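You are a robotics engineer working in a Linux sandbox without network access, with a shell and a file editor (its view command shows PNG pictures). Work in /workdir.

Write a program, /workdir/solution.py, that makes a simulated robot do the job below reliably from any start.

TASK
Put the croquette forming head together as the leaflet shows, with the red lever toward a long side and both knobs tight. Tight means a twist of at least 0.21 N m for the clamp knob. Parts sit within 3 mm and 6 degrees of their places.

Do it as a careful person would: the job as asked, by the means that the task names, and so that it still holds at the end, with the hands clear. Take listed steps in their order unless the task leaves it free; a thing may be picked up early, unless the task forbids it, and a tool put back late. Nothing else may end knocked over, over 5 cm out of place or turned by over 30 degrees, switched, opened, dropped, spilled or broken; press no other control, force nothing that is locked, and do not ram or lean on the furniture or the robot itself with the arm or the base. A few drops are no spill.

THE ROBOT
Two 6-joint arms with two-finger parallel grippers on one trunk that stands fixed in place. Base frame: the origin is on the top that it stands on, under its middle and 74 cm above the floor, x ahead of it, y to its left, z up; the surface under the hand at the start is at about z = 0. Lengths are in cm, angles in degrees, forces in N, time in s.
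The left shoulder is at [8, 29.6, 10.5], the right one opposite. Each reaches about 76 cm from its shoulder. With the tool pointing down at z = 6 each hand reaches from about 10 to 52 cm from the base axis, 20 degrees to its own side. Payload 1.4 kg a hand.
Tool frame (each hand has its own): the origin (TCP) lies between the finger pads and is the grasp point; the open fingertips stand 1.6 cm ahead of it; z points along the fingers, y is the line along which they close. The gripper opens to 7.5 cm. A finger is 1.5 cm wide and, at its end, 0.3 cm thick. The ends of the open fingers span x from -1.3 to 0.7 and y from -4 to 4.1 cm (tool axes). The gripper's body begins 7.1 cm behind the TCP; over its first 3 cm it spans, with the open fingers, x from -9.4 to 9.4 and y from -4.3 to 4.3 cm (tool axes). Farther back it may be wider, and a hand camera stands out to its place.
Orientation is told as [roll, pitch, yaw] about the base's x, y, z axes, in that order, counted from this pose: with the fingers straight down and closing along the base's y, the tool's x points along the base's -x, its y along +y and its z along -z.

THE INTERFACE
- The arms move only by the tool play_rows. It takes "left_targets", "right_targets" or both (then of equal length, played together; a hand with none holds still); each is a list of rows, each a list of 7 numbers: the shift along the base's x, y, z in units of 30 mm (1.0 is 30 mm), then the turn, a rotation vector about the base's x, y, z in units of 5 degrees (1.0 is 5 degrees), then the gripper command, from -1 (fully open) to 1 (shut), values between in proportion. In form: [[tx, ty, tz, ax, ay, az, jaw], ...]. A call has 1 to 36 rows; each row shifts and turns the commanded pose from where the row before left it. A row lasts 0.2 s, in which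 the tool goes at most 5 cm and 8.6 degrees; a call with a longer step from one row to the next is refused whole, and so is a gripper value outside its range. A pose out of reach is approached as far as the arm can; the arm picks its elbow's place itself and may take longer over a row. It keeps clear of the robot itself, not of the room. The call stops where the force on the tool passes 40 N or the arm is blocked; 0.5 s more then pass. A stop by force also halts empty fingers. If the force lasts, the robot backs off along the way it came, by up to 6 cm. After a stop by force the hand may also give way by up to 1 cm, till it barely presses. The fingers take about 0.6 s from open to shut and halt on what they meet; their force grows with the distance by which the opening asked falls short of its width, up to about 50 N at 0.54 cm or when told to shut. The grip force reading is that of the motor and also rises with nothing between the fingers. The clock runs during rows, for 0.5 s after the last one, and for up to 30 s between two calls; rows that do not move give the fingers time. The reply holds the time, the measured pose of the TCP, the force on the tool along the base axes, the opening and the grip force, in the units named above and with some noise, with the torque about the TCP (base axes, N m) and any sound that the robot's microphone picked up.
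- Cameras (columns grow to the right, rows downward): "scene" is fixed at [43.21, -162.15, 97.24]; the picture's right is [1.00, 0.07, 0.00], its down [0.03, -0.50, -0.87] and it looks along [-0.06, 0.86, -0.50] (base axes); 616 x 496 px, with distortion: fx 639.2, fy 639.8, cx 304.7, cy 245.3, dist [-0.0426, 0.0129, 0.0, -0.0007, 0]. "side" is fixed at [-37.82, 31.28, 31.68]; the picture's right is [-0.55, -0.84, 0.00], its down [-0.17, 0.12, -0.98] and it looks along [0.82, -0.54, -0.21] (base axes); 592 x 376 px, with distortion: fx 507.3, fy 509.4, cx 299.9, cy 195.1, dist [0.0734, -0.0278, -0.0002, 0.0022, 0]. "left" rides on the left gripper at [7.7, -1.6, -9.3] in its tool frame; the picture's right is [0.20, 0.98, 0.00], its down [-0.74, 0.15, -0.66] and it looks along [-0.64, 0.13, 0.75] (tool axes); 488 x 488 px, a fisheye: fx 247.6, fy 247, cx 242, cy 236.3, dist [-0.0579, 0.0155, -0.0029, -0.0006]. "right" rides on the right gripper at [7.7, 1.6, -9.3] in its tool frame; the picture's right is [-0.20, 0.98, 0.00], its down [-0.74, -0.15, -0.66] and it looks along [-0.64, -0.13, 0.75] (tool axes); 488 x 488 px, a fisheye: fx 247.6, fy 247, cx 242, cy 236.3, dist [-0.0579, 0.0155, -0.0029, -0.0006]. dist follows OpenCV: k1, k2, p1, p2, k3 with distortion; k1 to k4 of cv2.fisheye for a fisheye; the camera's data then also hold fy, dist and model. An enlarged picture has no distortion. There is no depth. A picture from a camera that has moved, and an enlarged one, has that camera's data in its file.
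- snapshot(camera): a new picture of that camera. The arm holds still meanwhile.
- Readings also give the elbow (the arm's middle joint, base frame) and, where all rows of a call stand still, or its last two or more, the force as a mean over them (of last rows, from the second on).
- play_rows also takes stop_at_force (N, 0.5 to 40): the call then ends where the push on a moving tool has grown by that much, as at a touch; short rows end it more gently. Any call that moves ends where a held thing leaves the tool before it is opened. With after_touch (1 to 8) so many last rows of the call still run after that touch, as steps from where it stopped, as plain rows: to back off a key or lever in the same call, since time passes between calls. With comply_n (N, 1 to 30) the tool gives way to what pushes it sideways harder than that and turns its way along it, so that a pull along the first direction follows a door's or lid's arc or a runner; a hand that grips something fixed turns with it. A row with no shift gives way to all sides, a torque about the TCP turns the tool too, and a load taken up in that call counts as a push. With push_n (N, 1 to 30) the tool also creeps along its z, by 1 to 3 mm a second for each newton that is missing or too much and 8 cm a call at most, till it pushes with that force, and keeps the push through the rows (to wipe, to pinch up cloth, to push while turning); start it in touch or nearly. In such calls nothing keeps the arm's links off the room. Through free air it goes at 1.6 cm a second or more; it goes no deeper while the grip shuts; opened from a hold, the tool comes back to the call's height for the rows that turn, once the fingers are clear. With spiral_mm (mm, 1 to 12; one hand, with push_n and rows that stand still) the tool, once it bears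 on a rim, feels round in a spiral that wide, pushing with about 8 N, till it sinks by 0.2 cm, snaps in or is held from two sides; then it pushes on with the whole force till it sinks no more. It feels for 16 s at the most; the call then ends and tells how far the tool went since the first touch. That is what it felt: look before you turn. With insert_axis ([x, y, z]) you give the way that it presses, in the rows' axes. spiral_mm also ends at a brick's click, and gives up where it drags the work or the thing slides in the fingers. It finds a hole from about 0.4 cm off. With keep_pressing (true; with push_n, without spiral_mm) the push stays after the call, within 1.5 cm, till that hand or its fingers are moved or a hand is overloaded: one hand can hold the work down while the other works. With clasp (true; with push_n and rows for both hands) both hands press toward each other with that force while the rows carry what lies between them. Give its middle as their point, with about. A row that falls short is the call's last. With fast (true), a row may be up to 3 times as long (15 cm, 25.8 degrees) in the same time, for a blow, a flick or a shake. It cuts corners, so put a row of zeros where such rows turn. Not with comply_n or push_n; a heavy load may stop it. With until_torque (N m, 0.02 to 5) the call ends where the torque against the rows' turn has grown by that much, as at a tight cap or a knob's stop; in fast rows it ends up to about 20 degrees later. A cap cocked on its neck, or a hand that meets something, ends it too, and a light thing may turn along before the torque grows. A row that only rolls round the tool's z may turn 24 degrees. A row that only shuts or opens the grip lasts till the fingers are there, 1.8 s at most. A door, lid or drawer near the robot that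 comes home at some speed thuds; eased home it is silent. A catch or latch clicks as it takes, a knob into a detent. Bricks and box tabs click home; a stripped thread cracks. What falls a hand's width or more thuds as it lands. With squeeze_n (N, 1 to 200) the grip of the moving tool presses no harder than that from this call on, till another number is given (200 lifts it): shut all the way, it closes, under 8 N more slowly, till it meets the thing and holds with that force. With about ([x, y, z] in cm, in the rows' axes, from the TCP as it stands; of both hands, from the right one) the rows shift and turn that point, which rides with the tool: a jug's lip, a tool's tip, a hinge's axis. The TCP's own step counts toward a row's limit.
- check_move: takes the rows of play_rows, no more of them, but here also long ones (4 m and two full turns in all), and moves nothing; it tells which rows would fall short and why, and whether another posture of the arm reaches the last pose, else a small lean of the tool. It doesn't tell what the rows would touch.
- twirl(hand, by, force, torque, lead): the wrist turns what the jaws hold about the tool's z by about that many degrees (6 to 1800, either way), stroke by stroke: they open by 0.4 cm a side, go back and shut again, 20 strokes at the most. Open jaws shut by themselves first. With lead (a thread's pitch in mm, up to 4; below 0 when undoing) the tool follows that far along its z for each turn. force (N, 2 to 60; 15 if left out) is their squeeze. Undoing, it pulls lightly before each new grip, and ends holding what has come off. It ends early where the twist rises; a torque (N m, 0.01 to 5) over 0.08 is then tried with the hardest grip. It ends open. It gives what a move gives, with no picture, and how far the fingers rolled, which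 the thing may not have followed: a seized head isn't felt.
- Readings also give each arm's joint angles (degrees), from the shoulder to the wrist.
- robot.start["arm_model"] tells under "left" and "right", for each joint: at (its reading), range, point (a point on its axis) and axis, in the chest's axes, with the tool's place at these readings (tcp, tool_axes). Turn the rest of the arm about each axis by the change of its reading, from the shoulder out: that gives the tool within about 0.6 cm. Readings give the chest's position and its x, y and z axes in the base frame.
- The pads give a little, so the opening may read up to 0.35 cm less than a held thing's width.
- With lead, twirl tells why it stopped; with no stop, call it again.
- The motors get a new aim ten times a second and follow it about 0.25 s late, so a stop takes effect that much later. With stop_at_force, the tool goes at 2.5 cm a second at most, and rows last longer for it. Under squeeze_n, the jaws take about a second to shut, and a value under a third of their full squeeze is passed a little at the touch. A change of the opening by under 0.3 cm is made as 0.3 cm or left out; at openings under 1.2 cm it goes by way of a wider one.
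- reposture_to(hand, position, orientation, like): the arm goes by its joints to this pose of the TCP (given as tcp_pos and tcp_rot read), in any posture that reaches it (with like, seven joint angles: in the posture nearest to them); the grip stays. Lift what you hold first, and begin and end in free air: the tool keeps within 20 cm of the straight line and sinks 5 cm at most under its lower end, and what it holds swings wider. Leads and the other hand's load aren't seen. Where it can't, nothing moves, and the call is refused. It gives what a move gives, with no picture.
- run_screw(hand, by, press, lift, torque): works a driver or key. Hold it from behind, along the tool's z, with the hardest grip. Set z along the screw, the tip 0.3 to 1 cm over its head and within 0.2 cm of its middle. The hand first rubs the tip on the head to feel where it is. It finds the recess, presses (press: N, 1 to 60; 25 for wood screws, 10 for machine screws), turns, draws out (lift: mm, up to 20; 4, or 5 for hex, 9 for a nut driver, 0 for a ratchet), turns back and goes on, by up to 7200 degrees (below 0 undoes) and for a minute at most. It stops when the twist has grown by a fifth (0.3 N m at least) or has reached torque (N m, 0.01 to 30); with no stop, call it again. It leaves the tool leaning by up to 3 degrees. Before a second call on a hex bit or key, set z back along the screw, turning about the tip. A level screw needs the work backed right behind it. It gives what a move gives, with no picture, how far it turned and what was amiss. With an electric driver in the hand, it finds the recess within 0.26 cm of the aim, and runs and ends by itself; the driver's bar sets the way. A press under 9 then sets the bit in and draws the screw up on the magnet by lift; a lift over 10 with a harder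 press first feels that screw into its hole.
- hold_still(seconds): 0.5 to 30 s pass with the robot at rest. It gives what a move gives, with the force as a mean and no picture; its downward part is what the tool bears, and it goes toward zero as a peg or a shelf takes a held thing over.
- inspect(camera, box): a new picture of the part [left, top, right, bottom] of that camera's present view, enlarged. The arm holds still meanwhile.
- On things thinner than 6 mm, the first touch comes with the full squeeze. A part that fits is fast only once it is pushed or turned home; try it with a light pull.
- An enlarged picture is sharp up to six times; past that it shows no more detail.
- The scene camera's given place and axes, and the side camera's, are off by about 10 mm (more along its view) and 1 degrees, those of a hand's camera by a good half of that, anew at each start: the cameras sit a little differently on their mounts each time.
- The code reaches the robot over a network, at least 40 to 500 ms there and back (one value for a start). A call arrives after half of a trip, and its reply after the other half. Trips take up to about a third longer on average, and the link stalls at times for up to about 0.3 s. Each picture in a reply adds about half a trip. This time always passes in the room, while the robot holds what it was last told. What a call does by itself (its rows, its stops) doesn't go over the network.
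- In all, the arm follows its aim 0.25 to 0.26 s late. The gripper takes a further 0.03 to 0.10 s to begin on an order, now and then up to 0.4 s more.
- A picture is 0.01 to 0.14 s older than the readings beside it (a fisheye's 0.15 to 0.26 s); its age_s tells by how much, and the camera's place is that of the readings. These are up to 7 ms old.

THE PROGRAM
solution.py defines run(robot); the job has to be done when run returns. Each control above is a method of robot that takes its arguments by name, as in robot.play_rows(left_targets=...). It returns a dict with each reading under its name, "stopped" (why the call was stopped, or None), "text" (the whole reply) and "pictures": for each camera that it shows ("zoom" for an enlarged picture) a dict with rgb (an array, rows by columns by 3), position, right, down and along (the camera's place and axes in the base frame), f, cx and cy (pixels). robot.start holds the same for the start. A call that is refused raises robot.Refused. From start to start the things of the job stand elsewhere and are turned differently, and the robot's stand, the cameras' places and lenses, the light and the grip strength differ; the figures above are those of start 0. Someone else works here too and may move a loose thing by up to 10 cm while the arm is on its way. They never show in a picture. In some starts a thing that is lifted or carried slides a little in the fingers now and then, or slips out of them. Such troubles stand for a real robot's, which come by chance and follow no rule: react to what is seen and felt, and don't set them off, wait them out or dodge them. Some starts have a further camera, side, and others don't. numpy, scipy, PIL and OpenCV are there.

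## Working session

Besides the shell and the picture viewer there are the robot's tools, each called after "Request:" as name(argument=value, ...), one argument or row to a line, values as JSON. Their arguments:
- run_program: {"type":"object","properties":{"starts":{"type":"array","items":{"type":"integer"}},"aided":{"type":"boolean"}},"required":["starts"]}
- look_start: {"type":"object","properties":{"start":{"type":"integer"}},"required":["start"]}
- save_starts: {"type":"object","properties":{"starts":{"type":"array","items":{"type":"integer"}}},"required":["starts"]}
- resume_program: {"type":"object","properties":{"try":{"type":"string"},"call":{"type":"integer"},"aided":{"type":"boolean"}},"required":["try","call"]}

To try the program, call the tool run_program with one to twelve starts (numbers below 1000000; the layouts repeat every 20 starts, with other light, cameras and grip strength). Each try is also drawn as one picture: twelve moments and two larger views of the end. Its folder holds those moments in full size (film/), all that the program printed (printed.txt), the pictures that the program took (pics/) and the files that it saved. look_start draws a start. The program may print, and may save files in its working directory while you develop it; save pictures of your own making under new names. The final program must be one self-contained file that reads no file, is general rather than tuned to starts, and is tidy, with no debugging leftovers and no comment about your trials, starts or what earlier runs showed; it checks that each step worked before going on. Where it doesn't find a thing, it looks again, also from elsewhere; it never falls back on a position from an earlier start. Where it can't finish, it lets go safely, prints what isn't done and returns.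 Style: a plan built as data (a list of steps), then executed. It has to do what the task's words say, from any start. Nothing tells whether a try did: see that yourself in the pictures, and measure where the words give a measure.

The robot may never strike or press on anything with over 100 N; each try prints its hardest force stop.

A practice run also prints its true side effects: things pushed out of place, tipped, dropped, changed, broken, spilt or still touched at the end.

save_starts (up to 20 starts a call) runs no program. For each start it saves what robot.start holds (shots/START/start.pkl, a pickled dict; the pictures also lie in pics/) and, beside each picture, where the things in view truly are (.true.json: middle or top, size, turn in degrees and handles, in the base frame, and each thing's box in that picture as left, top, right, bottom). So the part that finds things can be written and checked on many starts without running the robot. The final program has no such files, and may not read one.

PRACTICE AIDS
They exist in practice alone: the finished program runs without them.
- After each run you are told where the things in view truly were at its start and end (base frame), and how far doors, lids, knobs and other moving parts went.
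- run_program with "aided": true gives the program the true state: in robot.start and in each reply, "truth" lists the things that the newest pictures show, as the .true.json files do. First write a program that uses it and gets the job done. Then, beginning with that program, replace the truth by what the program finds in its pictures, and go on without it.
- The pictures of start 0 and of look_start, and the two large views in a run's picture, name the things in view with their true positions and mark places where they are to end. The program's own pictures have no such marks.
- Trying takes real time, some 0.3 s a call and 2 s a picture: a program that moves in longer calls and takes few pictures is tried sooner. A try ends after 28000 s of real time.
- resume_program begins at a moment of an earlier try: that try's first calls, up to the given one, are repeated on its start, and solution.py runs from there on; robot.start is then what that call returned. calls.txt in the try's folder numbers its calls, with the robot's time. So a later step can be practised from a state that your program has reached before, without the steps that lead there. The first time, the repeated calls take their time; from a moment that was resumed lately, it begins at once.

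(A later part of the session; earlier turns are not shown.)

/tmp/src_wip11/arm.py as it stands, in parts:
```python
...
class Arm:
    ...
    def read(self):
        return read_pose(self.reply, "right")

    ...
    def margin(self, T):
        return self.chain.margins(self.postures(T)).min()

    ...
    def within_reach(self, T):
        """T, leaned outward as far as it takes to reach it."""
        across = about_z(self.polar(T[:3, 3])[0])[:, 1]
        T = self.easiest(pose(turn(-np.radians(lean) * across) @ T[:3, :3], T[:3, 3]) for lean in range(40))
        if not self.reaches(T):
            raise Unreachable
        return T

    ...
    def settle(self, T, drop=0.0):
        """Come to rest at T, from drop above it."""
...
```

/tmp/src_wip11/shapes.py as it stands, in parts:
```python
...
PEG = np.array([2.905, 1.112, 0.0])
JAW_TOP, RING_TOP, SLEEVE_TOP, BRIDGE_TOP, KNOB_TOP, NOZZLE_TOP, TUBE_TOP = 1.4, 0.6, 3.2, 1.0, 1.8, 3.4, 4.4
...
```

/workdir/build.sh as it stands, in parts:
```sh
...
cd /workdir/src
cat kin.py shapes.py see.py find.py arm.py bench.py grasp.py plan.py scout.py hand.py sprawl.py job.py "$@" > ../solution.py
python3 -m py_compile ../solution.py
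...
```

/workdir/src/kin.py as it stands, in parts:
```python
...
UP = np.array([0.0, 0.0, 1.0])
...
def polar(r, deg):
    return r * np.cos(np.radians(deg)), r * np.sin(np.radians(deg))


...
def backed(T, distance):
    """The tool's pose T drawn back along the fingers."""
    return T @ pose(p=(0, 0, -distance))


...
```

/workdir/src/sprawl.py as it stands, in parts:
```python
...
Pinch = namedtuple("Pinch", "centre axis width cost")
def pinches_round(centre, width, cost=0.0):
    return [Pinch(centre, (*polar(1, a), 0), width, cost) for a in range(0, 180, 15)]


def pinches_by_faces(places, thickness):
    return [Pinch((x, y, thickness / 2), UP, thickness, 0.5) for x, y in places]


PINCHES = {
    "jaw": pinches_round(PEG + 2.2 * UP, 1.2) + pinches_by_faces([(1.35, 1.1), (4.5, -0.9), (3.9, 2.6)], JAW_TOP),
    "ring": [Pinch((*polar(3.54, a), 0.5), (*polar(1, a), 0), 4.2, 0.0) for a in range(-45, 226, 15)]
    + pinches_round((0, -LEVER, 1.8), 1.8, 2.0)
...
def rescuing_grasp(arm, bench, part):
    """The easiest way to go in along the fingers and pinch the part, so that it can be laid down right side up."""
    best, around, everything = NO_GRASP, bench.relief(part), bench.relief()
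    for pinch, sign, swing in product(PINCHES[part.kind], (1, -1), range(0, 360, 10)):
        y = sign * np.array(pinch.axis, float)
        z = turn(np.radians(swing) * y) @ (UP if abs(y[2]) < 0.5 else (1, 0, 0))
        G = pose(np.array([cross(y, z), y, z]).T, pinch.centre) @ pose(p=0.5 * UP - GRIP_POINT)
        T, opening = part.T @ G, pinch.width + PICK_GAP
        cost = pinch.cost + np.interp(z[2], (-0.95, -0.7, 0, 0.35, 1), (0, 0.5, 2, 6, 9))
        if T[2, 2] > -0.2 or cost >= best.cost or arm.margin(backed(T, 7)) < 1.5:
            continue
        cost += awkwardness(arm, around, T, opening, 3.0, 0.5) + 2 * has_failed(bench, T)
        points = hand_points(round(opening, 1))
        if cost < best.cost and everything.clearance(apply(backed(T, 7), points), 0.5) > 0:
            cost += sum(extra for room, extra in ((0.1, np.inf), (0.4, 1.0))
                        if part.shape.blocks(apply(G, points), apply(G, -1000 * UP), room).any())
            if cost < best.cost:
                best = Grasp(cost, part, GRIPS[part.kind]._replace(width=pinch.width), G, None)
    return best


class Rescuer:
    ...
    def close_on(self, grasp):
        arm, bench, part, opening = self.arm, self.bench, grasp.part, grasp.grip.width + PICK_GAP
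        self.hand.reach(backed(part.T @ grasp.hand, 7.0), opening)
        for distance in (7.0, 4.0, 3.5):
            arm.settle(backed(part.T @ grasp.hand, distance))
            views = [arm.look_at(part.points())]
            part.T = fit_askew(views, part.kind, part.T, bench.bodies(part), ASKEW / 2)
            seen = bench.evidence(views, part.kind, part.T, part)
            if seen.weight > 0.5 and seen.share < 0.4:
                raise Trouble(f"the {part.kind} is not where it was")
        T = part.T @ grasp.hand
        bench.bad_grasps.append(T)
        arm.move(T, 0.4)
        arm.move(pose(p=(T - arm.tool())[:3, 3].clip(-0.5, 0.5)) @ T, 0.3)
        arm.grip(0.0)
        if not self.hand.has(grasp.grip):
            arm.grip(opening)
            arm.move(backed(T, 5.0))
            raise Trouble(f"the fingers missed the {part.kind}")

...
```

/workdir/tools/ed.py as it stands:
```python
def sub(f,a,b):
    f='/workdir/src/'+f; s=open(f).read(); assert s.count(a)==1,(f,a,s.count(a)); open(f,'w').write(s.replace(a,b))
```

```bash
cd /workdir; cat src/arm.py; cat src/see.py
```

```text
# ---------------------------------------------------------------- the arm

class Trouble(Exception):
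    """A step did not go as it should."""


class Halted(Trouble):
    """The robot ended a move early."""


class Overturned(Trouble):
    """A part turns out to lie the other way round."""


class Unreachable(Trouble):
    """The arm cannot get to a pose."""

    def __init__(self):
        super().__init__("a pose is out of reach")


class Relief:
    """The height of whatever stands on the table, cell by cell."""

    CELL, CORNER, SIZE = 0.25, np.array([-30.0, -90.0]), (580, 520)

    def __init__(self, bodies, floor=0.0):
        self.heights, self.grown = np.full(self.SIZE, floor, np.float32), {}
        tiers = [apply(T, np.c_[outline, np.full(len(outline), z)])
                 for shape, T in bodies for slab in shape.slabs for z, outline in slab.tiers()]
        tiers = [(points[:, 2].max(), points) for points in tiers]
        for points in (apply(T, shape.points) for shape, T in bodies if has_fallen(T)):
            tiers.append((points[:, 2].max(), points[ConvexHull(points[:, :2]).vertices]))
        for height, outline in sorted(tiers, key=lambda tier: tier[0]):
            cells = np.round((outline[:, :2] - self.CORNER) / self.CELL * 16).astype(np.int32)
            cv2.fillPoly(self.heights, [cells], max(float(height), floor), shift=4)

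    def under(self, P, margin):
        """The greatest height within the margin around each point."""
        if margin not in self.grown:
            size = 2 * round(margin / self.CELL) + 1
            self.grown[margin] = cv2.dilate(self.heights, cv2.getStructuringElement(cv2.MORPH_ELLIPSE, (size, size)))
        ij = np.clip(((P[:, :2] - self.CORNER) / self.CELL + 0.5).astype(int), 0, np.array(self.SIZE[::-1]) - 1)
        return self.grown[margin][ij[:, 1], ij[:, 0]]

    def clearance(self, P, margin):
        return float((P[:, 2] - self.under(P, margin)).min())


def read_pose(reply, side):
    turned = Rotation.from_euler("xyz", reply[side + "_tcp_rot"], degrees=True).as_matrix()
    return pose(turned @ DOWN_AXES, reply[side + "_tcp_pos"])


def rows_along(poses, jaw):
    return [[*map(float, np.r_[(B[:3, 3] - A[:3, 3]) / 3, np.degrees(turn_of(B[:3, :3] @ A[:3, :3].T)) / 5, jaw])]
            for A, B in zip(poses[:-1], poses[1:])]


def between(A, B, t):
    return pose(turn(t * turn_of(B[:3, :3] @ A[:3, :3].T)) @ A[:3, :3], A[:3, 3] + t * (B[:3, 3] - A[:3, 3]))


def paced(poses, speed):
    """The path through the poses as one pose per row, eased at both ends; speed is in cm per row."""
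    steps = [max(np.linalg.norm(B[:3, 3] - A[:3, 3]) / speed, np.linalg.norm(gap(A, B)[3:]) / np.radians(7.0))
             for A, B in zip(poses[:-1], poses[1:])]
    ends = np.r_[0, np.cumsum(steps)]
    if ends[-1] < 1e-6:
        return poses[-1:]
    n = int(np.ceil(ends[-1] + 1.2))
    shares = np.minimum(1.0, 0.4 * np.minimum(np.arange(n) + 1, n - np.arange(n)))
    places = np.interp(np.cumsum(shares) / shares.sum() * ends[-1], ends, np.arange(len(ends)))
    legs = np.minimum(places.astype(int), len(poses) - 2)
    return [between(poses[i], poses[i + 1], at - i) for i, at in zip(legs, places)]


class Arm:
    """The right arm with its camera.

    Poses are the readings as corrected by the joints' offsets. They fit the pictures, but all lie beside the base
    frame by the same small shift, which matters only for how far the arm reaches.
    """

    SHAKE = np.radians([1.0, 1.0, -1.0, 1.0, 1.0, 1.0])
    HEADROOM, ELBOWROOM, EASY_ELBOW = 3.2, 2.0, 44.0
    # The trim is how far the command lies beyond the aim (cm and radians), to make up for sag and friction.
    LEAST_TRIM, MOST_TRIM = np.array([[-1.3, -1.3, -0.8, -0.1, -0.1, -0.1], [1.3, 1.3, 1.6, 0.1, 0.1, 0.1]])

    def __init__(self, robot):
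        self.robot, self.reply = robot, robot.start
        self.chain = Chain(robot.start, "right")
        self.aim, self.trim = self.read(), np.zeros(6)
        self.lens = View(robot.start["pictures"]["right"])
        self.given_mount = inv(self.aim) @ self.lens.read
        self.mount, self.offsets, self.shift = self.given_mount, np.zeros(6), np.zeros(3)
        self.asked = FULL_OPENING
        self.stands = Relief([(stands_shape(self.chain.base), np.eye(4))])

    def read(self):
        return read_pose(self.reply, "right")

    def true(self, read):
        return self.chain.forward(self.chain.inverse(read) + self.offsets)

    def tool(self):
        return self.true(self.read())

    def goal(self):
        return self.true(self.aim)

    def opening(self):
        return self.reply["right_grip_width"]

    def joints(self, T):
        return self.chain.inverse(T) - self.offsets

    def postures(self, T):
        """The joints' angles at T, as they read and as they are."""
        return np.array([self.joints(T), self.chain.inverse(pose(p=self.shift) @ T)])

    def margin(self, T):
        return self.chain.margins(self.postures(T)).min()

    def reaches(self, T):
        """Whether the arm gets to T, however the hand may have to roll."""
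        return self.chain.margins(self.postures(T))[:, :5].min() > 1.5

    def stretch(self, T):
        """Degrees by which the elbow is too straight; there the joints' friction reads as a great force."""
        return max(0.0, self.EASY_ELBOW - np.degrees(self.postures(T)[:, 2].min()))

    def polar(self, p):
        """Azimuth and distance of a point from the arm's base."""
        x, y = p[:2] - self.chain.base[:2]
        return np.degrees(np.arctan2(y, x)), np.hypot(x, y)

    def station(self, azimuth, radius, z, lean=0.0, spin=0.0):
        T = tool_pose(self.chain.base + np.r_[polar(radius, azimuth), z], azimuth, lean)
        return T @ pose(about_z(-spin))

    def easiest(self, poses):
        """The first of the poses that the arm takes with ease, or else the one that strains it least."""
        strains = []
        for T in poses:
            strains.append((self.stretch(T) if self.reaches(T) else np.inf, T))
            if strains[-1][0] < 4:
                break
        return min(strains, key=lambda strain: strain[0])[1]

    def within_reach(self, T):
        """T, leaned outward as far as it takes to reach it."""
        across = about_z(self.polar(T[:3, 3])[0])[:, 1]
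        T = self.easiest(pose(turn(-np.radians(lean) * across) @ T[:3, :3], T[:3, 3]) for lean in range(40))
        if not self.reaches(T):
            raise Unreachable
        return T

    def above(self, T, rise, sway=0.5):
        """T raised, and drawn in toward the arm's base by up to sway times the rise if that is easier."""
        inward = np.r_[polar(-rise, self.polar(T[:3, 3])[0]), 0]
        return self.easiest(pose(p=rise * UP + share * inward) @ T for share in np.arange(0, sway + 0.01, 0.1))

    def call(self, control, **arguments):
        try:
            return getattr(self.robot, control)(**arguments)
        except self.robot.Refused as refusal:
            raise Trouble(f"the robot refused a call ({refusal})") from None

    def play_joints(self, path, **options):
        if self.chain.margins(path[-1]).min() < -3:
            raise Unreachable
        poses = [self.aim] + [self.chain.forward(q) for q in path]
        rows = rows_along(poses, np.clip(1 - 2 * self.asked / FULL_OPENING, -1, 1))
        for i in range(0, len(rows), 36):
            self.reply = self.call("play_rows", right_targets=rows[i:i + 36], **options)
            self.aim = poses[min(i + 36, len(rows))]
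            if self.reply["stopped"] or "out of reach" in self.reply["text"]:
                self.aim, self.trim = self.read(), np.zeros(6)
                raise Halted(f"the arm stopped ({self.reply['stopped'] or 'it fell short'})")

    def play(self, poses, **options):
        self.play_joints([self.joints(T) for T in poses], **options)

    def move(self, T, speed=1.0):
        self.play(paced([self.goal(), T], speed) + [T])

    def grip(self, opening, **options):
        self.asked = opening
        self.play([self.goal()], **options)

    def shake(self, T, size=0.9):
        """Joint angles for a fading shake about T, which takes the friction out of the joints."""
        return [self.joints(T) + self.SHAKE * s * (-1) ** k for k, s in enumerate(np.linspace(size, 0, 10))]

    def settle(self, T, drop=0.0):
        """Come to rest at T, from drop above it."""
        above = self.above(T, drop)
        path = [self.joints(P) for P in paced([self.goal(), above], 1.0)] + self.shake(above)
        self.play_joints(path + [self.joints(P) for P in paced([above, T, T], 0.3) + [T]])
        short = np.r_[(self.aim - self.read())[:3, 3], gap(self.read(), self.aim)[3:]]
        more = np.clip(self.trim + 0.6 * short, self.LEAST_TRIM, self.MOST_TRIM) - self.trim
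        self.aim, self.trim = pose(p=-more[:3]) @ self.aim @ pose(turn(-more[3:])), self.trim + more

    def lower(self, T):
        """Go down to T in stages, each from where the hand has really got to; gives the height still missing."""
        self.move(raised(T, 0.6), 0.6)
        for _ in range(2):
            short = self.tool()[2, 3] - T[2, 3]
            if short > 0.1:
                self.move(raised(self.goal(), -min(short, 0.9)), 0.3)
        return self.tool()[2, 3] - T[2, 3]

    def touch_down(self, most):
        """Go down step by step until the hand stays behind its aim, then ease off."""
        top, height = self.goal(), self.tool()[2, 3]
        for depth in np.arange(0.4, most, 0.4):
            self.move(raised(top, -depth), 0.3)
            lag = depth - height + self.tool()[2, 3]
            if lag > 0.6:
                self.move(raised(top, lag - depth - 0.25))
                return

    def lift(self, rise):
        self.move(self.within_reach(self.above(self.goal(), rise)), 0.8)

    def twist(self):
        """The torque (N m) that resists a clockwise turn of the hand."""
        return self.reply["right_ft_torque"][2]

    def route(self, stops, relief, points):
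        """Poses along the joints' way through the stops, each high enough to clear everything."""
        poses = []
        for a, b in zip(stops[:-1], stops[1:]):
            n = 2 + int(np.degrees(np.abs((b - a) * [2, 1, 1, 1, 1, 0.7]).max()) / 3)
            poses += [self.chain.forward(q + self.offsets) for q in np.linspace(a, b, n)]
        lifts = np.zeros(len(poses))
        for _ in range(3):
            lack = np.array([self.HEADROOM - relief.clearance(apply(T, points), self.ELBOWROOM) for T in poses]).clip(0)
            apart = np.abs(np.arange(len(lack)) - np.arange(len(lack))[:, None])
            lack = (lack - 0.4 * (apart - 1).clip(0)).max(1)
            lifts += lack
            if lifts.max() > 15:
                return None
            if lack.max() < 0.1:
                break
            try:
                poses = [self.within_reach(raised(T, lift)) for T, lift in zip(poses, lack)]
            except Unreachable:
                return None
        return poses if all(self.stands.clearance(apply(T, points), 0.0) > 0 for T in poses) else None

    def travel(self, T, relief, opening, load=np.zeros((0, 3))):
        """Go up, set the fingers, go across and down to T; load holds points on what is carried (tool frame)."""
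        points = np.vstack([hand_points(round(max(opening, self.opening()), 1)), load])
        a, b = self.joints(self.goal()), self.joints(T)
        hub = self.joints(self.station(20, 28, 12))[:5]
        for stops in ([a, b], [a, np.r_[hub, a[5]], np.r_[hub, b[5]], b]):
            way = self.route(stops, relief, points)
            if way:
                path = paced([self.goal(), way[0]], 1.5) + way[:1]
                if opening != self.asked:
                    self.play(path)
                    path, self.asked = [], opening
                self.play(path + paced(way, 3.0) + way[-1:] + paced([way[-1], T], 1.5) + [T])
                return
        raise Unreachable

    def look(self, box=None):
        """A picture from the hand's camera: the whole, or the part box enlarged."""
        if box is None:
            view = View(self.call("snapshot", camera="right")["pictures"]["right"])
        else:
            view = View(self.call("inspect", camera="right", box=[int(v) for v in box])["pictures"]["zoom"])
        view.joints, view.opening = self.chain.inverse(self.read()), self.opening()
        return self.place_camera(view)

    def look_at(self, points, least=120):
        """An enlarged picture of the points (base frame), as far as they lie well within the lens's circle."""
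        uv = self.lens.project(apply(inv(self.tool() @ self.mount), points))
        centre = np.array([self.lens.cx, self.lens.cy])
        inner = np.linalg.norm(uv - centre, axis=1) < 175
        uv = uv[inner] if inner.any() else centre[None]
        middle, half = (uv.min(0) + uv.max(0)) / 2, max(np.ptp(uv, axis=0).max() + 36, least) / 2
        while np.hypot(*(np.abs(middle - centre) + half)) > 215:
            middle, half = middle + 0.02 * (centre - middle), 0.98 * half
        return self.look(np.r_[middle - half, middle + half])

    def place_camera(self, view):
        view.tool = self.chain.forward(view.joints + self.offsets)
        view.T = view.tool @ self.mount
        view.hidden = [(gripper_shape(view.opening), inv(self.mount))]
        return view

    def calibrate(self, sightings, fingers, plate):
        """Fit the joints' offsets and the camera's mount to sightings of the plate and of the fingers."""
        def weights(fit, floor):
            doubt = np.linalg.inv(fit.info + 1e-3 * np.eye(6)) + np.diag(np.square(floor))
            return np.linalg.cholesky(np.linalg.inv(doubt)).T

        plate_weights = [weights(fit, [0.12, 0.12, 0.12, 0.004, 0.004, 0.004]) for _, fit in sightings]
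        finger_weights = [weights(fit, [0.01, 0.01, 0.01, 0.002, 0.002, 0.002]) for fit in fingers]

        def misses(x):
            mount, placed = nudge(self.given_mount, x[6:12]), plate @ flat(*x[12:])
            parts = [x[:6] / np.radians([1, 3, 3, 3, 3, 3]), x[6:9] / 0.5, x[9:12] / 0.01]
            parts += [W @ gap(fit.X, inv(mount)) for fit, W in zip(fingers, finger_weights)]
            parts += [W @ gap(fit.X, inv(self.chain.forward(q + x[:6]) @ mount) @ placed)
                      for (q, fit), W in zip(sightings, plate_weights)]
            return np.concatenate(parts)

        x = np.zeros(15)
        for loss in ("soft_l1", "cauchy"):
            x = least_squares(misses, x, loss=loss, f_scale=2.0, x_scale="jac").x
        self.offsets, self.mount = x[:6], nudge(self.given_mount, x[6:12])
        over_plate = self.station(*self.polar(plate[:3, 3]), 5)
        self.shift = (over_plate - self.true(over_plate))[:3, 3] * (1, 1, 0)
        return plate @ flat(*x[12:])


def park_left_arm(robot):
    """Swing the left arm out to its own side, where it is in nobody's way."""
    chain = Chain(robot.start, "left")
    start = read_pose(robot.start, "left")
    x, y, _ = start[:3, 3] - chain.base
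    azimuths = np.linspace(np.degrees(np.arctan2(y, x)), 90, 12)
    way = [start] + [tool_pose(chain.base + np.r_[polar(17, a), 14], a) for a in azimuths]
    way.append(tool_pose(chain.base + (0, 32, 15), 90))
    robot.play_rows(left_targets=rows_along([start] + paced(way, 2.5), -1.0))


# ---------------------------------------------------------------- pictures and edge fitting

GAMMA, EDGE_LEVEL, EDGE_NOISE = 2.0, 5.0, 2.0
# X: the fitted pose; info: how firmly the picture fixes it; share: how many of the count edge points were found.
Fit = namedtuple("Fit", "X info share count")


class View:
    """A picture with its lens; T is where its camera is believed to be."""

    def __init__(self, picture):
        self.rgb = np.ascontiguousarray(picture["rgb"])
        self.f, self.cx, self.cy = picture["f"], picture["cx"], picture["cy"]
        self.fy = picture.get("fy", self.f)
        self.fisheye = picture["dist"] if picture.get("model") == "fisheye" else None
        axes = np.array([picture["right"], picture["down"], picture["along"]]).T
        self.read = pose(nearest_rotation(axes), picture["position"])
        self.T = self.read
        self.image = cv2.GaussianBlur(((self.rgb.astype(np.float32) + 8) / 128) ** GAMMA, (0, 0), 0.7)
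        self.hidden, self.field = [], (None, None)

    def project(self, P):
        """Pixels of points given in the camera's frame."""
        x, y, z = P[..., 0], P[..., 1], P[..., 2]
        if self.fisheye is None:
            s = 1 / np.maximum(z, 1e-3)
        else:
            r = np.hypot(x, y) + 1e-9
            a = np.arctan2(r, z)
            b, k = np.minimum(a, 1.3) ** 2, self.fisheye
            s = a * (1 + b * (k[0] + b * (k[1] + b * (k[2] + b * k[3])))) / r
        return np.stack([self.cx + self.f * s * x, self.cy + self.fy * s * y], -1)

    def shows(self, uv, rim=4):
        h, w = self.rgb.shape[:2]
        ok = (uv[..., 0] > rim) & (uv[..., 1] > rim) & (uv[..., 0] < w - 1 - rim) & (uv[..., 1] < h - 1 - rim)
        if self.fisheye is not None:
            ok &= np.hypot(uv[..., 0] - self.cx, uv[..., 1] - self.cy) < 1.04 * self.f - rim
        return ok

    def clear(self, P, grow=0.12):
        """Which points (camera frame) are in the picture and not behind what the hand brings along."""
        ok = self.shows(self.project(P)) & (P[:, 2] > 0)
        for shape, B in self.hidden:
            back = inv(B)
            ok[ok] = ~shape.blocks(apply(back, P[ok]), back[:3, 3], grow)
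        return ok

    def directions(self, blur):
        if self.field[0] != blur:
            self.field = blur, edge_directions(self.image, blur)
        return self.field[1]

    def sample(self, uv, image=None):
        uv = uv.astype(np.float32)
        return cv2.remap(self.image if image is None else image, uv[..., 0], uv[..., 1],
                         cv2.INTER_LINEAR, borderMode=cv2.BORDER_REPLICATE)


class Edges:
    """The edge points that bodies [(shape, pose in the frame X)] show, X being given in the camera's frame."""

    def __init__(self, view, bodies, X, others=(), most=700):
        P, T = [], []
        for shape, B in bodies:
            p, t = shape.edges(inv(X @ B)[:3, 3])
            P.append(apply(B, p))
            T.append(t @ B[:3, :3].T)
        P, T = np.vstack(P), np.vstack(T)
        index = np.nonzero(view.shows(view.project(apply(X, P))))[0]
        index = index[::1 + len(index) // (6 * most)]
        index = index[view.clear(apply(X, P[index]))]
        berth = 0.12 if view.fisheye is None else 0.4
        blockers = [(s, X @ B, -0.035) for s, B in bodies] + [(s, B, berth) for s, B in others]
        for shape, B, grow in blockers:
            back = inv(B)
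            index = index[~shape.blocks(apply(back @ X, P[index]), back[:3, 3], grow)]
        if len(index) > most:
            index = index[np.linspace(0, len(index) - 1, most).astype(int)]
        self.view, self.P, self.T = view, P[index], T[index]

    def seen(self, X):
        """Pixels, unit normals, and the normal shift per nudge of X."""
        P, T = apply(X, self.P), self.T @ X[:3, :3].T
        uv = self.view.project(P)
        along = unit(self.view.project(P + 0.01 * T) - uv)
        normal = np.c_[-along[:, 1], along[:, 0]]
        m = unit(np.cross(P, T))
        gain = ((self.view.project(P + 0.01 * m) - uv) * normal).sum(1) / 0.01
        m = (m * gain[:, None]) @ X[:3, :3]
        return uv, normal, np.c_[m, np.cross(self.P, m)]

    def keep_off(self, X, rivals):
        """Leave out the points beside which one of the rival edges (pixels, normals) runs the same way."""
        (uv, normal, _), (rival_uv, rival_normal, _) = self.seen(X), rivals
        near = np.linalg.norm(uv[:, None] - rival_uv, axis=2) < 18
        alone = ~(near & (np.abs(normal @ rival_normal.T) > 0.93)).any(1)
        self.P, self.T = self.P[alone], self.T[alone]

    def peaks(self, uv, normal, reach):
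        """Offsets (pixels) and weights of the edges found along each normal."""
        line = uv[:, None] + np.arange(-reach - 2, reach + 3)[None, :, None] * normal[:, None]
        along = np.c_[normal[:, 1], -normal[:, 0]][:, None]
        rows = [self.view.sample(line + s * along) for s in (-1.5, 0, 1.5)]
        mean = sum(rows) / 3
        g = np.linalg.norm(mean[:, 2:] - mean[:, :-2], axis=2) / 2
        a, b, c = g[:, :-2], g[:, 1:-1], g[:, 2:]
        offset = np.arange(-reach, reach + 1) + np.clip(0.5 * (a - c) / np.minimum(a - 2 * b + c, -1e-9), -0.5, 0.5)
        sideways = np.linalg.norm(rows[2] - rows[0], axis=2)[:, 2:-2] / 3
        strength = np.maximum(b - sideways, 0) * ((b >= a) & (b > c)) / mean[:, 2:-2].mean(2) ** (1 - 0.5 / GAMMA)
        strength *= 64 / GAMMA
        return offset, strength ** 2 / (strength ** 2 + EDGE_LEVEL ** 2)


def fit_edges(view, bodies, X, spread, others=(), reach=10, prior=None, rivals=None):
    """Refine the pose X (in the camera's frame); spread is the prior's standard deviation per nudge."""
    prior = X if prior is None else prior
    spread = np.asarray(spread, float)
    stiff = np.diag(1 / spread ** 2) if spread.ndim == 1 else np.linalg.inv(spread)
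    info, share, count = np.zeros((6, 6)), 0.0, 0
    widths = [w for w in (reach / 2.0, reach / 4.0) if w > 1.6] + [1.5, 1.0]
    for stage, width in enumerate(widths):
        if stage in (0, len(widths) - 2):
            edges = Edges(view, bodies, X, others)
            if rivals:
                edges.keep_off(X, rivals)
        count = len(edges.P)
        if count < 12:
            return Fit(X, np.zeros((6, 6)), 0.0, count)
        uv, normal, J = edges.seen(X)
        offset, strength = edges.peaks(uv, normal, int(2.5 * width + 2))
        d, pull = np.zeros(6), gap(X, prior)
        for _ in range(6):
            miss = offset - (J @ d)[:, None]
            w = strength * np.exp(-0.5 * (miss / width) ** 2)
            w /= w.sum(1, keepdims=True) + 0.15
            weight = w.sum(1)
            info = (J.T * weight) @ J / (EDGE_NOISE * width) ** 2
            d = np.linalg.solve(info + stiff, J.T @ (w * offset).sum(1) / (EDGE_NOISE * width) ** 2 + stiff @ pull)
        X, share = nudge(X, d), weight.mean()
    return Fit(X, info, share, count)


def best_shift(view, bodies, X, grid, others=(), blur=2.0):
    """Of the poses nudge(X, d) for d in grid, the one whose edges agree best with the picture."""
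    edges = Edges(view, bodies, X, others, most=260)
    if len(edges.P) < 12:
        return X, 0.0
    field = view.directions(blur)
    uv, normal, _ = edges.seen(X)
    kind = direction_index(normal)
    P = edges.P + grid[:, None, :3] + np.cross(grid[:, None, 3:], edges.P)
    at = np.round(view.project(apply(X, P))).astype(int)
    h, w = field.shape[1:]
    score = field[kind, np.clip(at[..., 1], 0, h - 1), np.clip(at[..., 0], 0, w - 1)].mean(1)
    return nudge(X, grid[np.argmax(score)]), float(score.max()) / 255


def direction_index(normal):
    return np.round(np.arctan2(normal[:, 1], normal[:, 0]) / np.pi * 8).astype(int) % 8


def edge_directions(image, blur):
    """For eight directions, how much each pixel lies on an edge with that normal (0 to 255)."""
    image = 128 * image ** (0.5 / GAMMA)
    gx, gy = cv2.Sobel(image, cv2.CV_32F, 1, 0, scale=0.125), cv2.Sobel(image, cv2.CV_32F, 0, 1, scale=0.125)
    xx, xy, yy = (cv2.GaussianBlur((a * b).sum(2), (0, 0), 0.8) for a, b in ((gx, gx), (gx, gy), (gy, gy)))
    power = cv2.magnitude(xx - yy, 2 * xy) + 1e-6
    level, cosine, sine = 255 * power / (power + EDGE_LEVEL ** 2), (xx - yy) / power, 2 * xy / power
    layers, size = np.zeros((8, *level.shape), np.uint8), 2 * int(blur / 2) + 1
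    for layer, angle in zip(layers, range(0, 360, 45)):
        x, y = map(float, polar(1, angle))
        along = cv2.dilate(level * np.maximum(x * cosine + y * sine, 0) ** 2, np.ones((size, size)))
        layer[1:-1, 1:-1] = cv2.GaussianBlur(along, (0, 0), blur / 2)[1:-1, 1:-1]
    return layers


def lattice(*spans):
    """All nudges on a grid; each span is (half width, step) or None."""
    axes = [np.arange(-round(s[0] / s[1]), round(s[0] / s[1]) + 1) * s[1] if s else [0.0] for s in spans]
    return np.stack(np.meshgrid(*axes, indexing="ij"), -1).reshape(-1, 6)
```

```bash
cd /workdir; for s in 40 49 36 32 33 39 41 50; do echo == $s; grep -E "TROUBLE|ASKEW|SNATCH|JAWCHECK|DROPPED|SETDOWN|STOPPED|FORCE" runs/035_start$s/log.txt | grep -v ": dropped" | cut -c1-170 ; done
```

```text
== 40
  93  380 DROPPED jaw at [ 42.45 -17.12  13.42] plate [ 46.23 -20.28]
 106  405 JAWCHECK
 167  553 DROPPED jaw at [ 27.71 -22.32  12.91] plate [ 46.24 -20.34]
 180  574 JAWCHECK
 240  726 TROUBLE jaw 6 on its pin: the jaw is not where it was
 251  750 JAWCHECK
 270  788 DROPPED jaw at [ 44.54 -10.05  11.1 ] plate [ 46.29 -20.39]
 283  809 JAWCHECK
 326  907 DROPPED ring at [ 45.71 -24.6   12.21] plate [ 46.38 -20.31]
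 367 1017 JAWCHECK
 392 1072 DROPPED ring at [ 44.91 -23.66  11.26] plate [ 46.32 -20.36]
 447 1200 ASKEW ring near [ 46.25 -20.49   9.73] 8 views -> [ 47.7 -23.1   5.9] up [-0.18  0.26  0.95] tilt 18 minz 4.14
 447 1202   SNATCH cost 0.4 width 4.2 z [ 0.28 -0.38 -0.88] y [ 0.75  0.66 -0.04] q [ 13.  20.  93.  54. 113.  59.]
 458 1228   SNATCHED w 4.27 [ 47.8 -23.3   6. ] up [-0.18  0.26  0.95] tilt 19 minz 4.22 [ 0.08 -0.02  0.15 -0.26 -0.11  0.29] [-0.8  0.3  0.8]
 461 1238   SETDOWN ring [ 26.1 -10.5   1.4] up [0.18 0.19 0.97] tilt 15 minz 0.00
 478 1271 JAWCHECK
 480 1275 TROUBLE drive ring over the pegs: the jaw does not sit right
 490 1292 JAWCHECK
 494 1298 TROUBLE jaw 2 on its pin: the jaw does not sit right
 504 1316 JAWCHECK
 522 1343   SETDOWN jaw [ 33.9 -28.    0. ] up [-0.  0.  1.] tilt 0 minz 0.02
 543 1379   SETDOWN jaw [ 33.9 -28.    0. ] up [0. 0. 1.] tilt 0 minz 0.02
 565 1417   SETDOWN jaw [ 33.9 -28.    0. ] up [0. 0. 1.] tilt 0 minz 0.02
 586 1452   SETDOWN jaw [ 33.9 -28.    0. ] up [0. 0. 1.] tilt 0 minz 0.02
 607 1491   SETDOWN jaw [ 33.9 -28.    0. ] up [0. 0. 1.] tilt 0 minz 0.02
 617 1511 TROUBLE jaw 1 on its pin: the hand cannot get at the jaw
 672 1641 ASKEW jaw near [ 43.02 -18.26   1.71] 8 views -> [ 43.1 -18.4   1.8] up [ 0.01 -0.    1.  ] tilt 1 minz 1.77
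 672 1641   SNATCH cost 1.0 width 1.2 z [ 0.31  0.13 -0.94] y [-0.36  0.93  0.01] q [ 16.  18. 101.  41.  86.  -4.]
 683 1664   SNATCHED w 1.05 [ 43.2 -18.3   1.8] up [ 0.   -0.01  1.  ] tilt 0 minz 1.75 [-0.05  0.01  0.02  0.09 -0.36 -0.04] [ 0.8 -0.5  2.2]
 686 1670   SETDOWN jaw [21.   7.1 -0. ] up [0. 0. 1.] tilt 0 minz 0.00
 702 1696 JAWCHECK
 786 1881 TROUBLE The forming head is put together.
 786 1881 TROUBLE calls 786 time 1881 cpu 171 MB 470
== 49
  89  384 DROPPED jaw at [38.39 -7.12 13.7 ] plate [ 43.02 -12.39]
 102  408 JAWCHECK
 173  617 DROPPED jaw at [22.79 -6.13 12.88] plate [ 43.05 -12.56]
 186  644 JAWCHECK
 280  924 DROPPED jaw at [40.91 -5.98 12.8 ] plate [ 43.19 -12.28]
 335 1087 ASKEW jaw near [40.64 -5.61  9.63] 8 views -> [38.7 -3.4  1.8] up [-0.03  0.    1.  ] tilt 2 minz 1.72
 335 1088   SNATCH cost 1.1 width 1.2 z [ 0.17  0.09 -0.98] y [-0.52  0.85 -0.02] q [39. 33. 79. 59. 92.  6.]
 346 1114   SNATCHED w 1.05 [38.7 -3.4  1.9] up [ 0.   -0.01  1.  ] tilt 1 minz 1.84 [-0.03 -0.03  0.17  0.02 -0.48  0.04] [0.2 0.1 2.3]
 349 1124   SETDOWN jaw [18.7  1.5 -0. ] up [0. 0. 1.] tilt 0 minz 0.00
 366 1158 JAWCHECK
 408 1264 DROPPED ring at [ 42.66 -15.72  11.5 ] plate [ 43.15 -12.26]
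 465 1413 ASKEW ring near [ 43.17 -12.25   9.74] 8 views -> [ 45.1 -14.3   5.8] up [-0.23  0.21  0.95] tilt 18 minz 4.01
 465 1414   SNATCH cost 0.4 width 4.2 z [ 0.36 -0.3  -0.88] y [ 0.55  0.83 -0.05] q [ 26.  20.  94.  56. 115.  54.]
 476 1448   SNATCHED w 4.30 [ 45.2 -14.5   5.9] up [-0.23  0.22  0.95] tilt 19 minz 4.12 [ 0.13  0.07  0.31 -0.48 -0.07  0.31] [-1.8  1.   1.1]
 479 1462   SETDOWN ring [20.  -5.8  1.4] up [0.17 0.19 0.97] tilt 15 minz 0.00
 493 1491 JAWCHECK
 495 1495 TROUBLE drive ring over the pegs: the jaw does not sit right
 505 1516 JAWCHECK
 509 1525 TROUBLE jaw 1 on its pin: the jaw does not sit right
 519 1547 JAWCHECK
 524 1556 TROUBLE jaw 1 on its pin: the jaw does not sit right
 534 1578 JAWCHECK
 556 1630 TROUBLE jaw 1 on its pin: the jaw has slid too far in the fingers
 558 1633   SETDOWN jaw [30.6  1.5 -0. ] up [0. 0. 1.] tilt 0 minz 0.00
 579 1682 JAWCHECK
 674 1910 DROPPED ring at [ 39.63 -13.07  12.16] plate [ 43.13 -12.3 ]
 731 2287 ASKEW ring near [ 43.   -12.25  10.4 ] 8 views -> [ 39.1 -17.2   2.9] up [-0.22 -0.43  0.87] tilt 29 minz 0.16
 731 2288   SNATCH cost 1.2 width 4.2 z [ 0.33  0.54 -0.78] y [-0.74  0.66  0.14] q [ 16.  -2. 131.  23.  64. -24.]
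 742 2354   SNATCHED w 4.15 [ 39.2 -17.2   3. ] up [-0.23 -0.44  0.87] tilt 30 minz 0.22 [-0.05  0.01 -0.04 -0.23 -0.22  0.14] [-1.2 -0.4  0.2]
 745 2361   SETDOWN ring [30.6  1.5  0. ] up [0. 0. 1.] tilt 0 minz 0.00
 760 2392 JAWCHECK
 797 2481 TROUBLE The forming head is put together.
 797 2481 TROUBLE calls 797 time 2481 cpu 190 MB 495
== 36
  93  355 DROPPED jaw at [ 35.26 -13.97  12.94] plate [ 38.41 -13.63]
 106  380 JAWCHECK
 171  537 DROPPED jaw at [ 40.5  -15.61  13.26] plate [ 38.45 -13.85]
 200  591 JAWCHECK
 207  606 TROUBLE jaw 4 on its pin: the jaw is not where it was
 244  725 JAWCHECK
 251  744 TROUBLE jaw 4 on its pin: the jaw is not where it was
 262  766 JAWCHECK
 269  781 TROUBLE jaw 4 on its pin: the jaw is not where it was
 322  969 ASKEW jaw near [45.24 -5.78  0.  ] 7 views -> [44.8 -6.   0.9] up [0.24 0.19 0.95] tilt 18 minz 0.28
 322  969   SNATCH cost 4.1 width 1.2 z [ 0.4  -0.39 -0.83] y [-0.33 -0.9   0.27] q [  49.   42.   78.   58.  125. -112.]
 333  996   SNATCHED w 1.04 [44.4 -5.9  0.9] up [0.26 0.19 0.95] tilt 19 minz 0.30 [ 0.03  0.01 -0.02  0.19  0.26  0.42] [0.9 1.6 1.3]
 336 1000   SETDOWN jaw [26.9 -3.2 -0. ] up [0. 0. 1.] tilt 0 minz 0.00
 353 1035 JAWCHECK
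 427 1193 DROPPED jaw at [ 38.11 -10.52  12.83] plate [ 38.46 -13.63]
 484 1324 ASKEW jaw near [ 39.11 -10.     9.65] 8 views -> [36.2  4.7  2.6] up [0.67 0.74 0.06] tilt 86 minz 0.25
 484 1324   SNATCH cost 3.5 width 1.4 z [ 0.17 -0.07 -0.98] y [0.67 0.74 0.06] q [ 45.  43.  66.  62. 100.  90.]
 495 1349   SNATCHED w 1.35 [36.1  5.3  2.3] up [0.74 0.67 0.01] tilt 89 minz -0.09 [ 0.03 -0.    0.04 -0.19  0.41 -0.05] [-1.6 -1.5  0.6]
 498 1355   SETDOWN jaw [30.6  1.5  1.6] up [-0.37  0.52  0.77] tilt 40 minz -0.00
 544 1461 JAWCHECK
 576 1528 TROUBLE jaw 6 on its pin: no jaw was found
 630 1666 ASKEW jaw near [30.63  1.53  0.  ] 8 views -> False
 646 1718 ASKEW jaw near [ 38.68 -13.74   0.  ] 8 views -> [29.8  1.1  2.5] up [ 0.6  -0.64 -0.47] tilt 118 minz 0.51
 646 1719   SNATCH cost 4.2 width 1.4 z [-0.2   0.45 -0.87] y [-0.6   0.64  0.47] q [38. 28. 91. 49. 62.  2.]
 657 1746   SNATCHED w 1.32 [29.8  1.6  2.3] up [ 0.59 -0.66 -0.46] tilt 118 minz 0.32 [-0.05  0.04 -0.   -0.27 -0.31 -0.23] [-1.3 -0.5  1. ]
 660 1752   SETDOWN jaw [30.6  1.5  1. ] up [ 0.47 -0.17  0.87] tilt 30 minz 0.00
 678 1788 JAWCHECK
 722 1869 DROPPED ring at [ 37.97 -10.29  11.82] plate [ 38.57 -13.61]
 777 2270 ASKEW ring near [ 38.54 -13.71  10.05] 8 views -> [ 44.  -13.4   3.7] up [ 0.41 -0.02  0.91] tilt 24 minz 0.18
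 777 2270   SNATCH cost 1.7 width 4.2 z [ 0.28  0.01 -0.96] y [0.01 1.   0.01] q [28. 31. 80. 50. 98. 30.]
 788 2296   SNATCHED w 4.30 [ 44.1 -13.6   3.8] up [ 0.4  -0.02  0.92] tilt 24 minz 0.30 [-0.1  -0.07  0.18  0.05 -0.51 -0.26] [1.  2.  2.5]
 791 2301   SETDOWN ring [26.   4.7  2.3] up [0.13 0.22 0.97] tilt 15 minz -0.00
 810 2328 JAWCHECK
 834 2360 DROPPED ring at [35.73 -7.61 12.08] plate [ 38.6  -13.71]
 847 2377 JAWCHECK
 884 2457 TROUBLE The forming head is put together.
 884 2457 TROUBLE calls 884 time 2457 cpu 272 MB 505
== 32
  91  356 DROPPED jaw at [ 38.29 -16.98  13.44] plate [ 42.27 -20.43]
 104  380 JAWCHECK
 180  545 DROPPED jaw at [40.31 -9.87 10.71] plate [ 42.27 -20.49]
 221  627 JAWCHECK
 290  793 DROPPED jaw at [ 39.2  -16.14  13.58] plate [ 42.23 -20.44]
 303  814 JAWCHECK
 346  903 DROPPED ring at [ 44.67 -29.62  12.02] plate [ 42.11 -20.49]
 359  930 JAWCHECK
 379  967 DROPPED ring at [ 43.09 -26.41  12.25] plate [ 42.16 -20.44]
 420 1064 JAWCHECK
 457 1174 TROUBLE The forming head is put together.
 457 1174 TROUBLE calls 457 time 1174 cpu 109 MB 472
== 33
 100  382 DROPPED jaw at [33.47 11.01 11.23] plate [ 40.91 -13.68]
 113  407 JAWCHECK
 181  563 DROPPED jaw at [20.34 -6.64 10.94] plate [ 40.8  -13.72]
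 194  584 JAWCHECK
 260  748   SETDOWN jaw [30.6  1.5 -0. ] up [-0.  0.  1.] tilt 0 minz 0.02
 285  800 DROPPED jaw at [39.87 -9.92 13.3 ] plate [ 40.89 -13.84]
 340  943 ASKEW jaw near [40.37 -9.47 10.46] 8 views -> [47.3 -4.9  2.5] up [-0.9   0.44  0.  ] tilt 90 minz 0.32
 340  943   SNATCH cost 2.1 width 1.2 z [ 0.72 -0.26 -0.64] y [0.44 0.89 0.12] q [ 45.  27. 101.  28. 134.  59.]
 351  969   SNATCHED w 1.06 [47.8 -5.4  1.7] up [-0.75  0.54  0.38] tilt 68 minz -0.34 [ 0.05 -0.02  0.11 -0.65 -0.33  0.1 ] [-0.4 -0.1  1.3]
 354  974   SETDOWN jaw [16.5 -4.  -0. ] up [0. 0. 1.] tilt 0 minz 0.00
 369 1006 JAWCHECK
 409 1090   SETDOWN ring [16.5 -4.  -0. ] up [-0.  0.  1.] tilt 0 minz -0.00
 433 1148 DROPPED ring at [ 34.77 -11.52  12.12] plate [ 40.82 -13.72]
 446 1170 JAWCHECK
 467 1206 DROPPED ring at [ 39.58 -10.32  11.98] plate [ 40.74 -13.65]
 522 1333 ASKEW ring near [ 40.71 -13.65  10.  ] 8 views -> [ 37.8 -11.2   6. ] up [ 0.37 -0.17  0.91] tilt 24 minz 3.58
 522 1333   SNATCH cost 0.4 width 4.2 z [-0.04  0.1  -0.99] y [0.23 0.97 0.09] q [19. 25. 88. 70. 83. 28.]
 533 1363   SNATCHED w 4.21 [ 37.8 -11.2   5.9] up [ 0.37 -0.18  0.91] tilt 24 minz 3.54 [-0.   -0.01  0.07 -0.38 -0.09  0.14] [1.1 0.1 0. ]
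 536 1369   SETDOWN ring [30.6  1.5  1.9] up [0.18 0.19 0.97] tilt 15 minz 0.00
 554 1398 JAWCHECK
 593 1496 TROUBLE The forming head is put together.
 593 1496 TROUBLE calls 593 time 1496 cpu 150 MB 485
== 39
  78  361 TROUBLE jaw 2 on its pin: something has been moved
 117  490 JAWCHECK
 132  529 DROPPED jaw at [ 33.41 -21.1   11.31] plate [ 40.65 -14.23]
 145  551 JAWCHECK
 208  684 DROPPED jaw at [27.4   3.26 10.72] plate [ 40.6  -14.23]
 221  707 JAWCHECK
 286  870 DROPPED jaw at [39.43 -5.93 13.16] plate [ 40.75 -14.21]
 299  893 JAWCHECK
 341  983 DROPPED ring at [ 42.63 -12.56  12.32] plate [ 40.65 -14.07]
 370 1046 JAWCHECK
 394 1093 DROPPED ring at [ 41.07 -18.26  12.06] plate [ 40.56 -14.1 ]
 413 1130 JAWCHECK
 454 1250 TROUBLE The forming head is put together.
 454 1250 TROUBLE calls 454 time 1250 cpu 133 MB 471
== 41
  55  257 TROUBLE jaw 1 on its pin: something has been moved
  64  280 JAWCHECK
 104  377 DROPPED jaw at [35.23  4.1  10.89] plate [ 43.02 -20.21]
 117  400 JAWCHECK
 181  555 DROPPED jaw at [28.36 -4.49 10.86] plate [ 43.2  -20.25]
 194  582 JAWCHECK
 261  738 DROPPED jaw at [ 20.12 -21.84  12.05] plate [ 43.25 -20.25]
 274  764 JAWCHECK
 317  867 DROPPED ring at [ 41.75 -17.21  10.46] plate [ 43.09 -20.41]
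 374 1042 ASKEW ring near [ 43.06 -20.47   8.68] 8 views -> [ 43.3 -21.    4.8] up [ 0.01 -0.    1.  ] tilt 0 minz 4.71
 374 1042   SNATCH cost 0.0 width 4.2 z [ 0.17  0.01 -0.99] y [-0.02  1.    0.  ] q [ 8. 24. 89. 59. 91.  5.]
 385 1079   SNATCHED w 4.18 [ 43.4 -21.    4.8] up [-0. -0.  1.] tilt 0 minz 4.75 [-0.03 -0.03 -0.03 -0.11 -0.14  0.03] [1.5 1.3 1.7]
 388 1085   SETDOWN ring [26.   4.6  0. ] up [0. 0. 1.] tilt 0 minz 0.00
 404 1119 JAWCHECK
 428 1167 DROPPED ring at [ 39.78 -14.54  11.98] plate [ 43.13 -20.28]
 441 1187 JAWCHECK
 478 1301 TROUBLE The forming head is put together.
 478 1301 TROUBLE calls 478 time 1301 cpu 120 MB 480
== 50
  89  357 DROPPED jaw at [ 35.12 -16.31  12.18] plate [ 37.83 -14.57]
 146  501 ASKEW jaw near [ 34.65 -16.2    9.03] 8 views -> [ 29.9 -11.3   1.7] up [-0.02  0.    1.  ] tilt 1 minz 1.66
 146  502   SNATCH cost 1.4 width 1.2 z [ 0.21  0.28 -0.94] y [-0.83  0.56 -0.02] q [ 37.   1. 121.  34.  83. -20.]
 157  530   SNATCHED w 1.04 [ 29.9 -11.3   1.7] up [ 0. -0.  1.] tilt 0 minz 1.75 [ 0.01  0.08  0.02 -0.13 -0.38 -0.26] [-1.7 -2.6  0.5]
 160  536   SETDOWN jaw [18.7  1.5 -0. ] up [0. 0. 1.] tilt 0 minz 0.00
 177  569 JAWCHECK
 245  723 DROPPED jaw at [41.44 -3.49 10.83] plate [ 37.94 -14.56]
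 258  747 JAWCHECK
 330  901 DROPPED jaw at [28.81  4.62 12.77] plate [ 37.85 -14.28]
 343  924 JAWCHECK
 390 1035 DROPPED ring at [ 35.4  -16.77  11.81] plate [ 38.05 -14.54]
 447 1165 ASKEW ring near [ 38.14 -14.68   9.93] 8 views -> [ 43.1 -13.8   3.4] up [0.34 0.1  0.93] tilt 21 minz 0.06
 447 1165   SNATCH cost 1.6 width 4.2 z [ 0.13  0.11 -0.99] y [-0.41  0.91  0.05] q [27. 32. 79. 55. 86.  3.]
 458 1200   SNATCHED w 4.25 [ 43.1 -13.9   3.5] up [0.34 0.1  0.94] tilt 21 minz 0.22 [ 0.08 -0.03  0.12 -0.04 -0.12 -0.01] [0.2 0.7 0.5]
 461 1207   SETDOWN ring [16.5 -4.   2.5] up [0.07 0.25 0.97] tilt 15 minz 0.00
 477 1238 JAWCHECK
 501 1279 DROPPED ring at [ 35.89 -10.45  12.4 ] plate [ 37.95 -14.45]
 514 1299 JAWCHECK
 549 1373 TROUBLE The forming head is put together.
 549 1373 TROUBLE calls 549 time 1373 cpu 130 MB 488
```

```bash
cd /workdir; cp -r src /tmp/src_bak12; for s in 32 33 34 35 36 39 40 41 42 49 50; do ls runs/035_start$s | grep case | tr '\n' ' '; echo $s; done; python3 - <<'E'
exec(open('/workdir/tools/ed.py').read())
sub('sprawl.py','''    "jaw": pinches_round(PEG + 2.2 * UP, 1.2) + pinches_by_faces([(1.35, 1.1), (4.5, -0.9), (3.9, 2.6)], JAW_TOP),
''','''    "jaw": pinches_round(PEG + 2.2 * UP, 1.2) + pinches_round(PEG + 2.6 * UP, 1.2, 1.0)
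    + pinches_by_faces([(1.35, 1.1), (4.5, -0.9), (3.9, 2.6)], JAW_TOP)
    + [Pinch((3.42, 1.79, 0.7), (*polar(1, 60), 0), 4.34, 1.5), Pinch((4.15, 0.4, 0.7), (*polar(1, -60), 0), 5.32, 2.0)],
''')
sub('sprawl.py','arm.margin(backed(T, 7)) < 1.5','arm.margin(backed(T, 4)) < 1.5')
sub('sprawl.py','''            arm.settle(backed(part.T @ grasp.hand, distance))
''','''            arm.settle(arm.within_reach(backed(part.T @ grasp.hand, distance)))
''')
E
cat tools/ed.py
```

```text
32
case340.pkl case522.pkl 33
case315.pkl 34
case213.pkl case392.pkl case446.pkl case498.pkl case552.pkl case606.pkl case658.pkl case712.pkl case766.pkl 35
case322.pkl case484.pkl case630.pkl case646.pkl case777.pkl 36
39
case447.pkl case672.pkl 40
case374.pkl 41
case1050.pkl case1066.pkl case359.pkl case375.pkl case434.pkl case450.pkl case536.pkl case552.pkl case638.pkl case654.pkl case742.pkl case758.pkl case844.pkl case860.pkl case946.pkl case962.pkl 42
case335.pkl case465.pkl case731.pkl 49
case146.pkl case447.pkl 50
def sub(f,a,b):
    f='/workdir/src/'+f; s=open(f).read(); assert s.count(a)==1,(f,a,s.count(a)); open(f,'w').write(s.replace(a,b))
```

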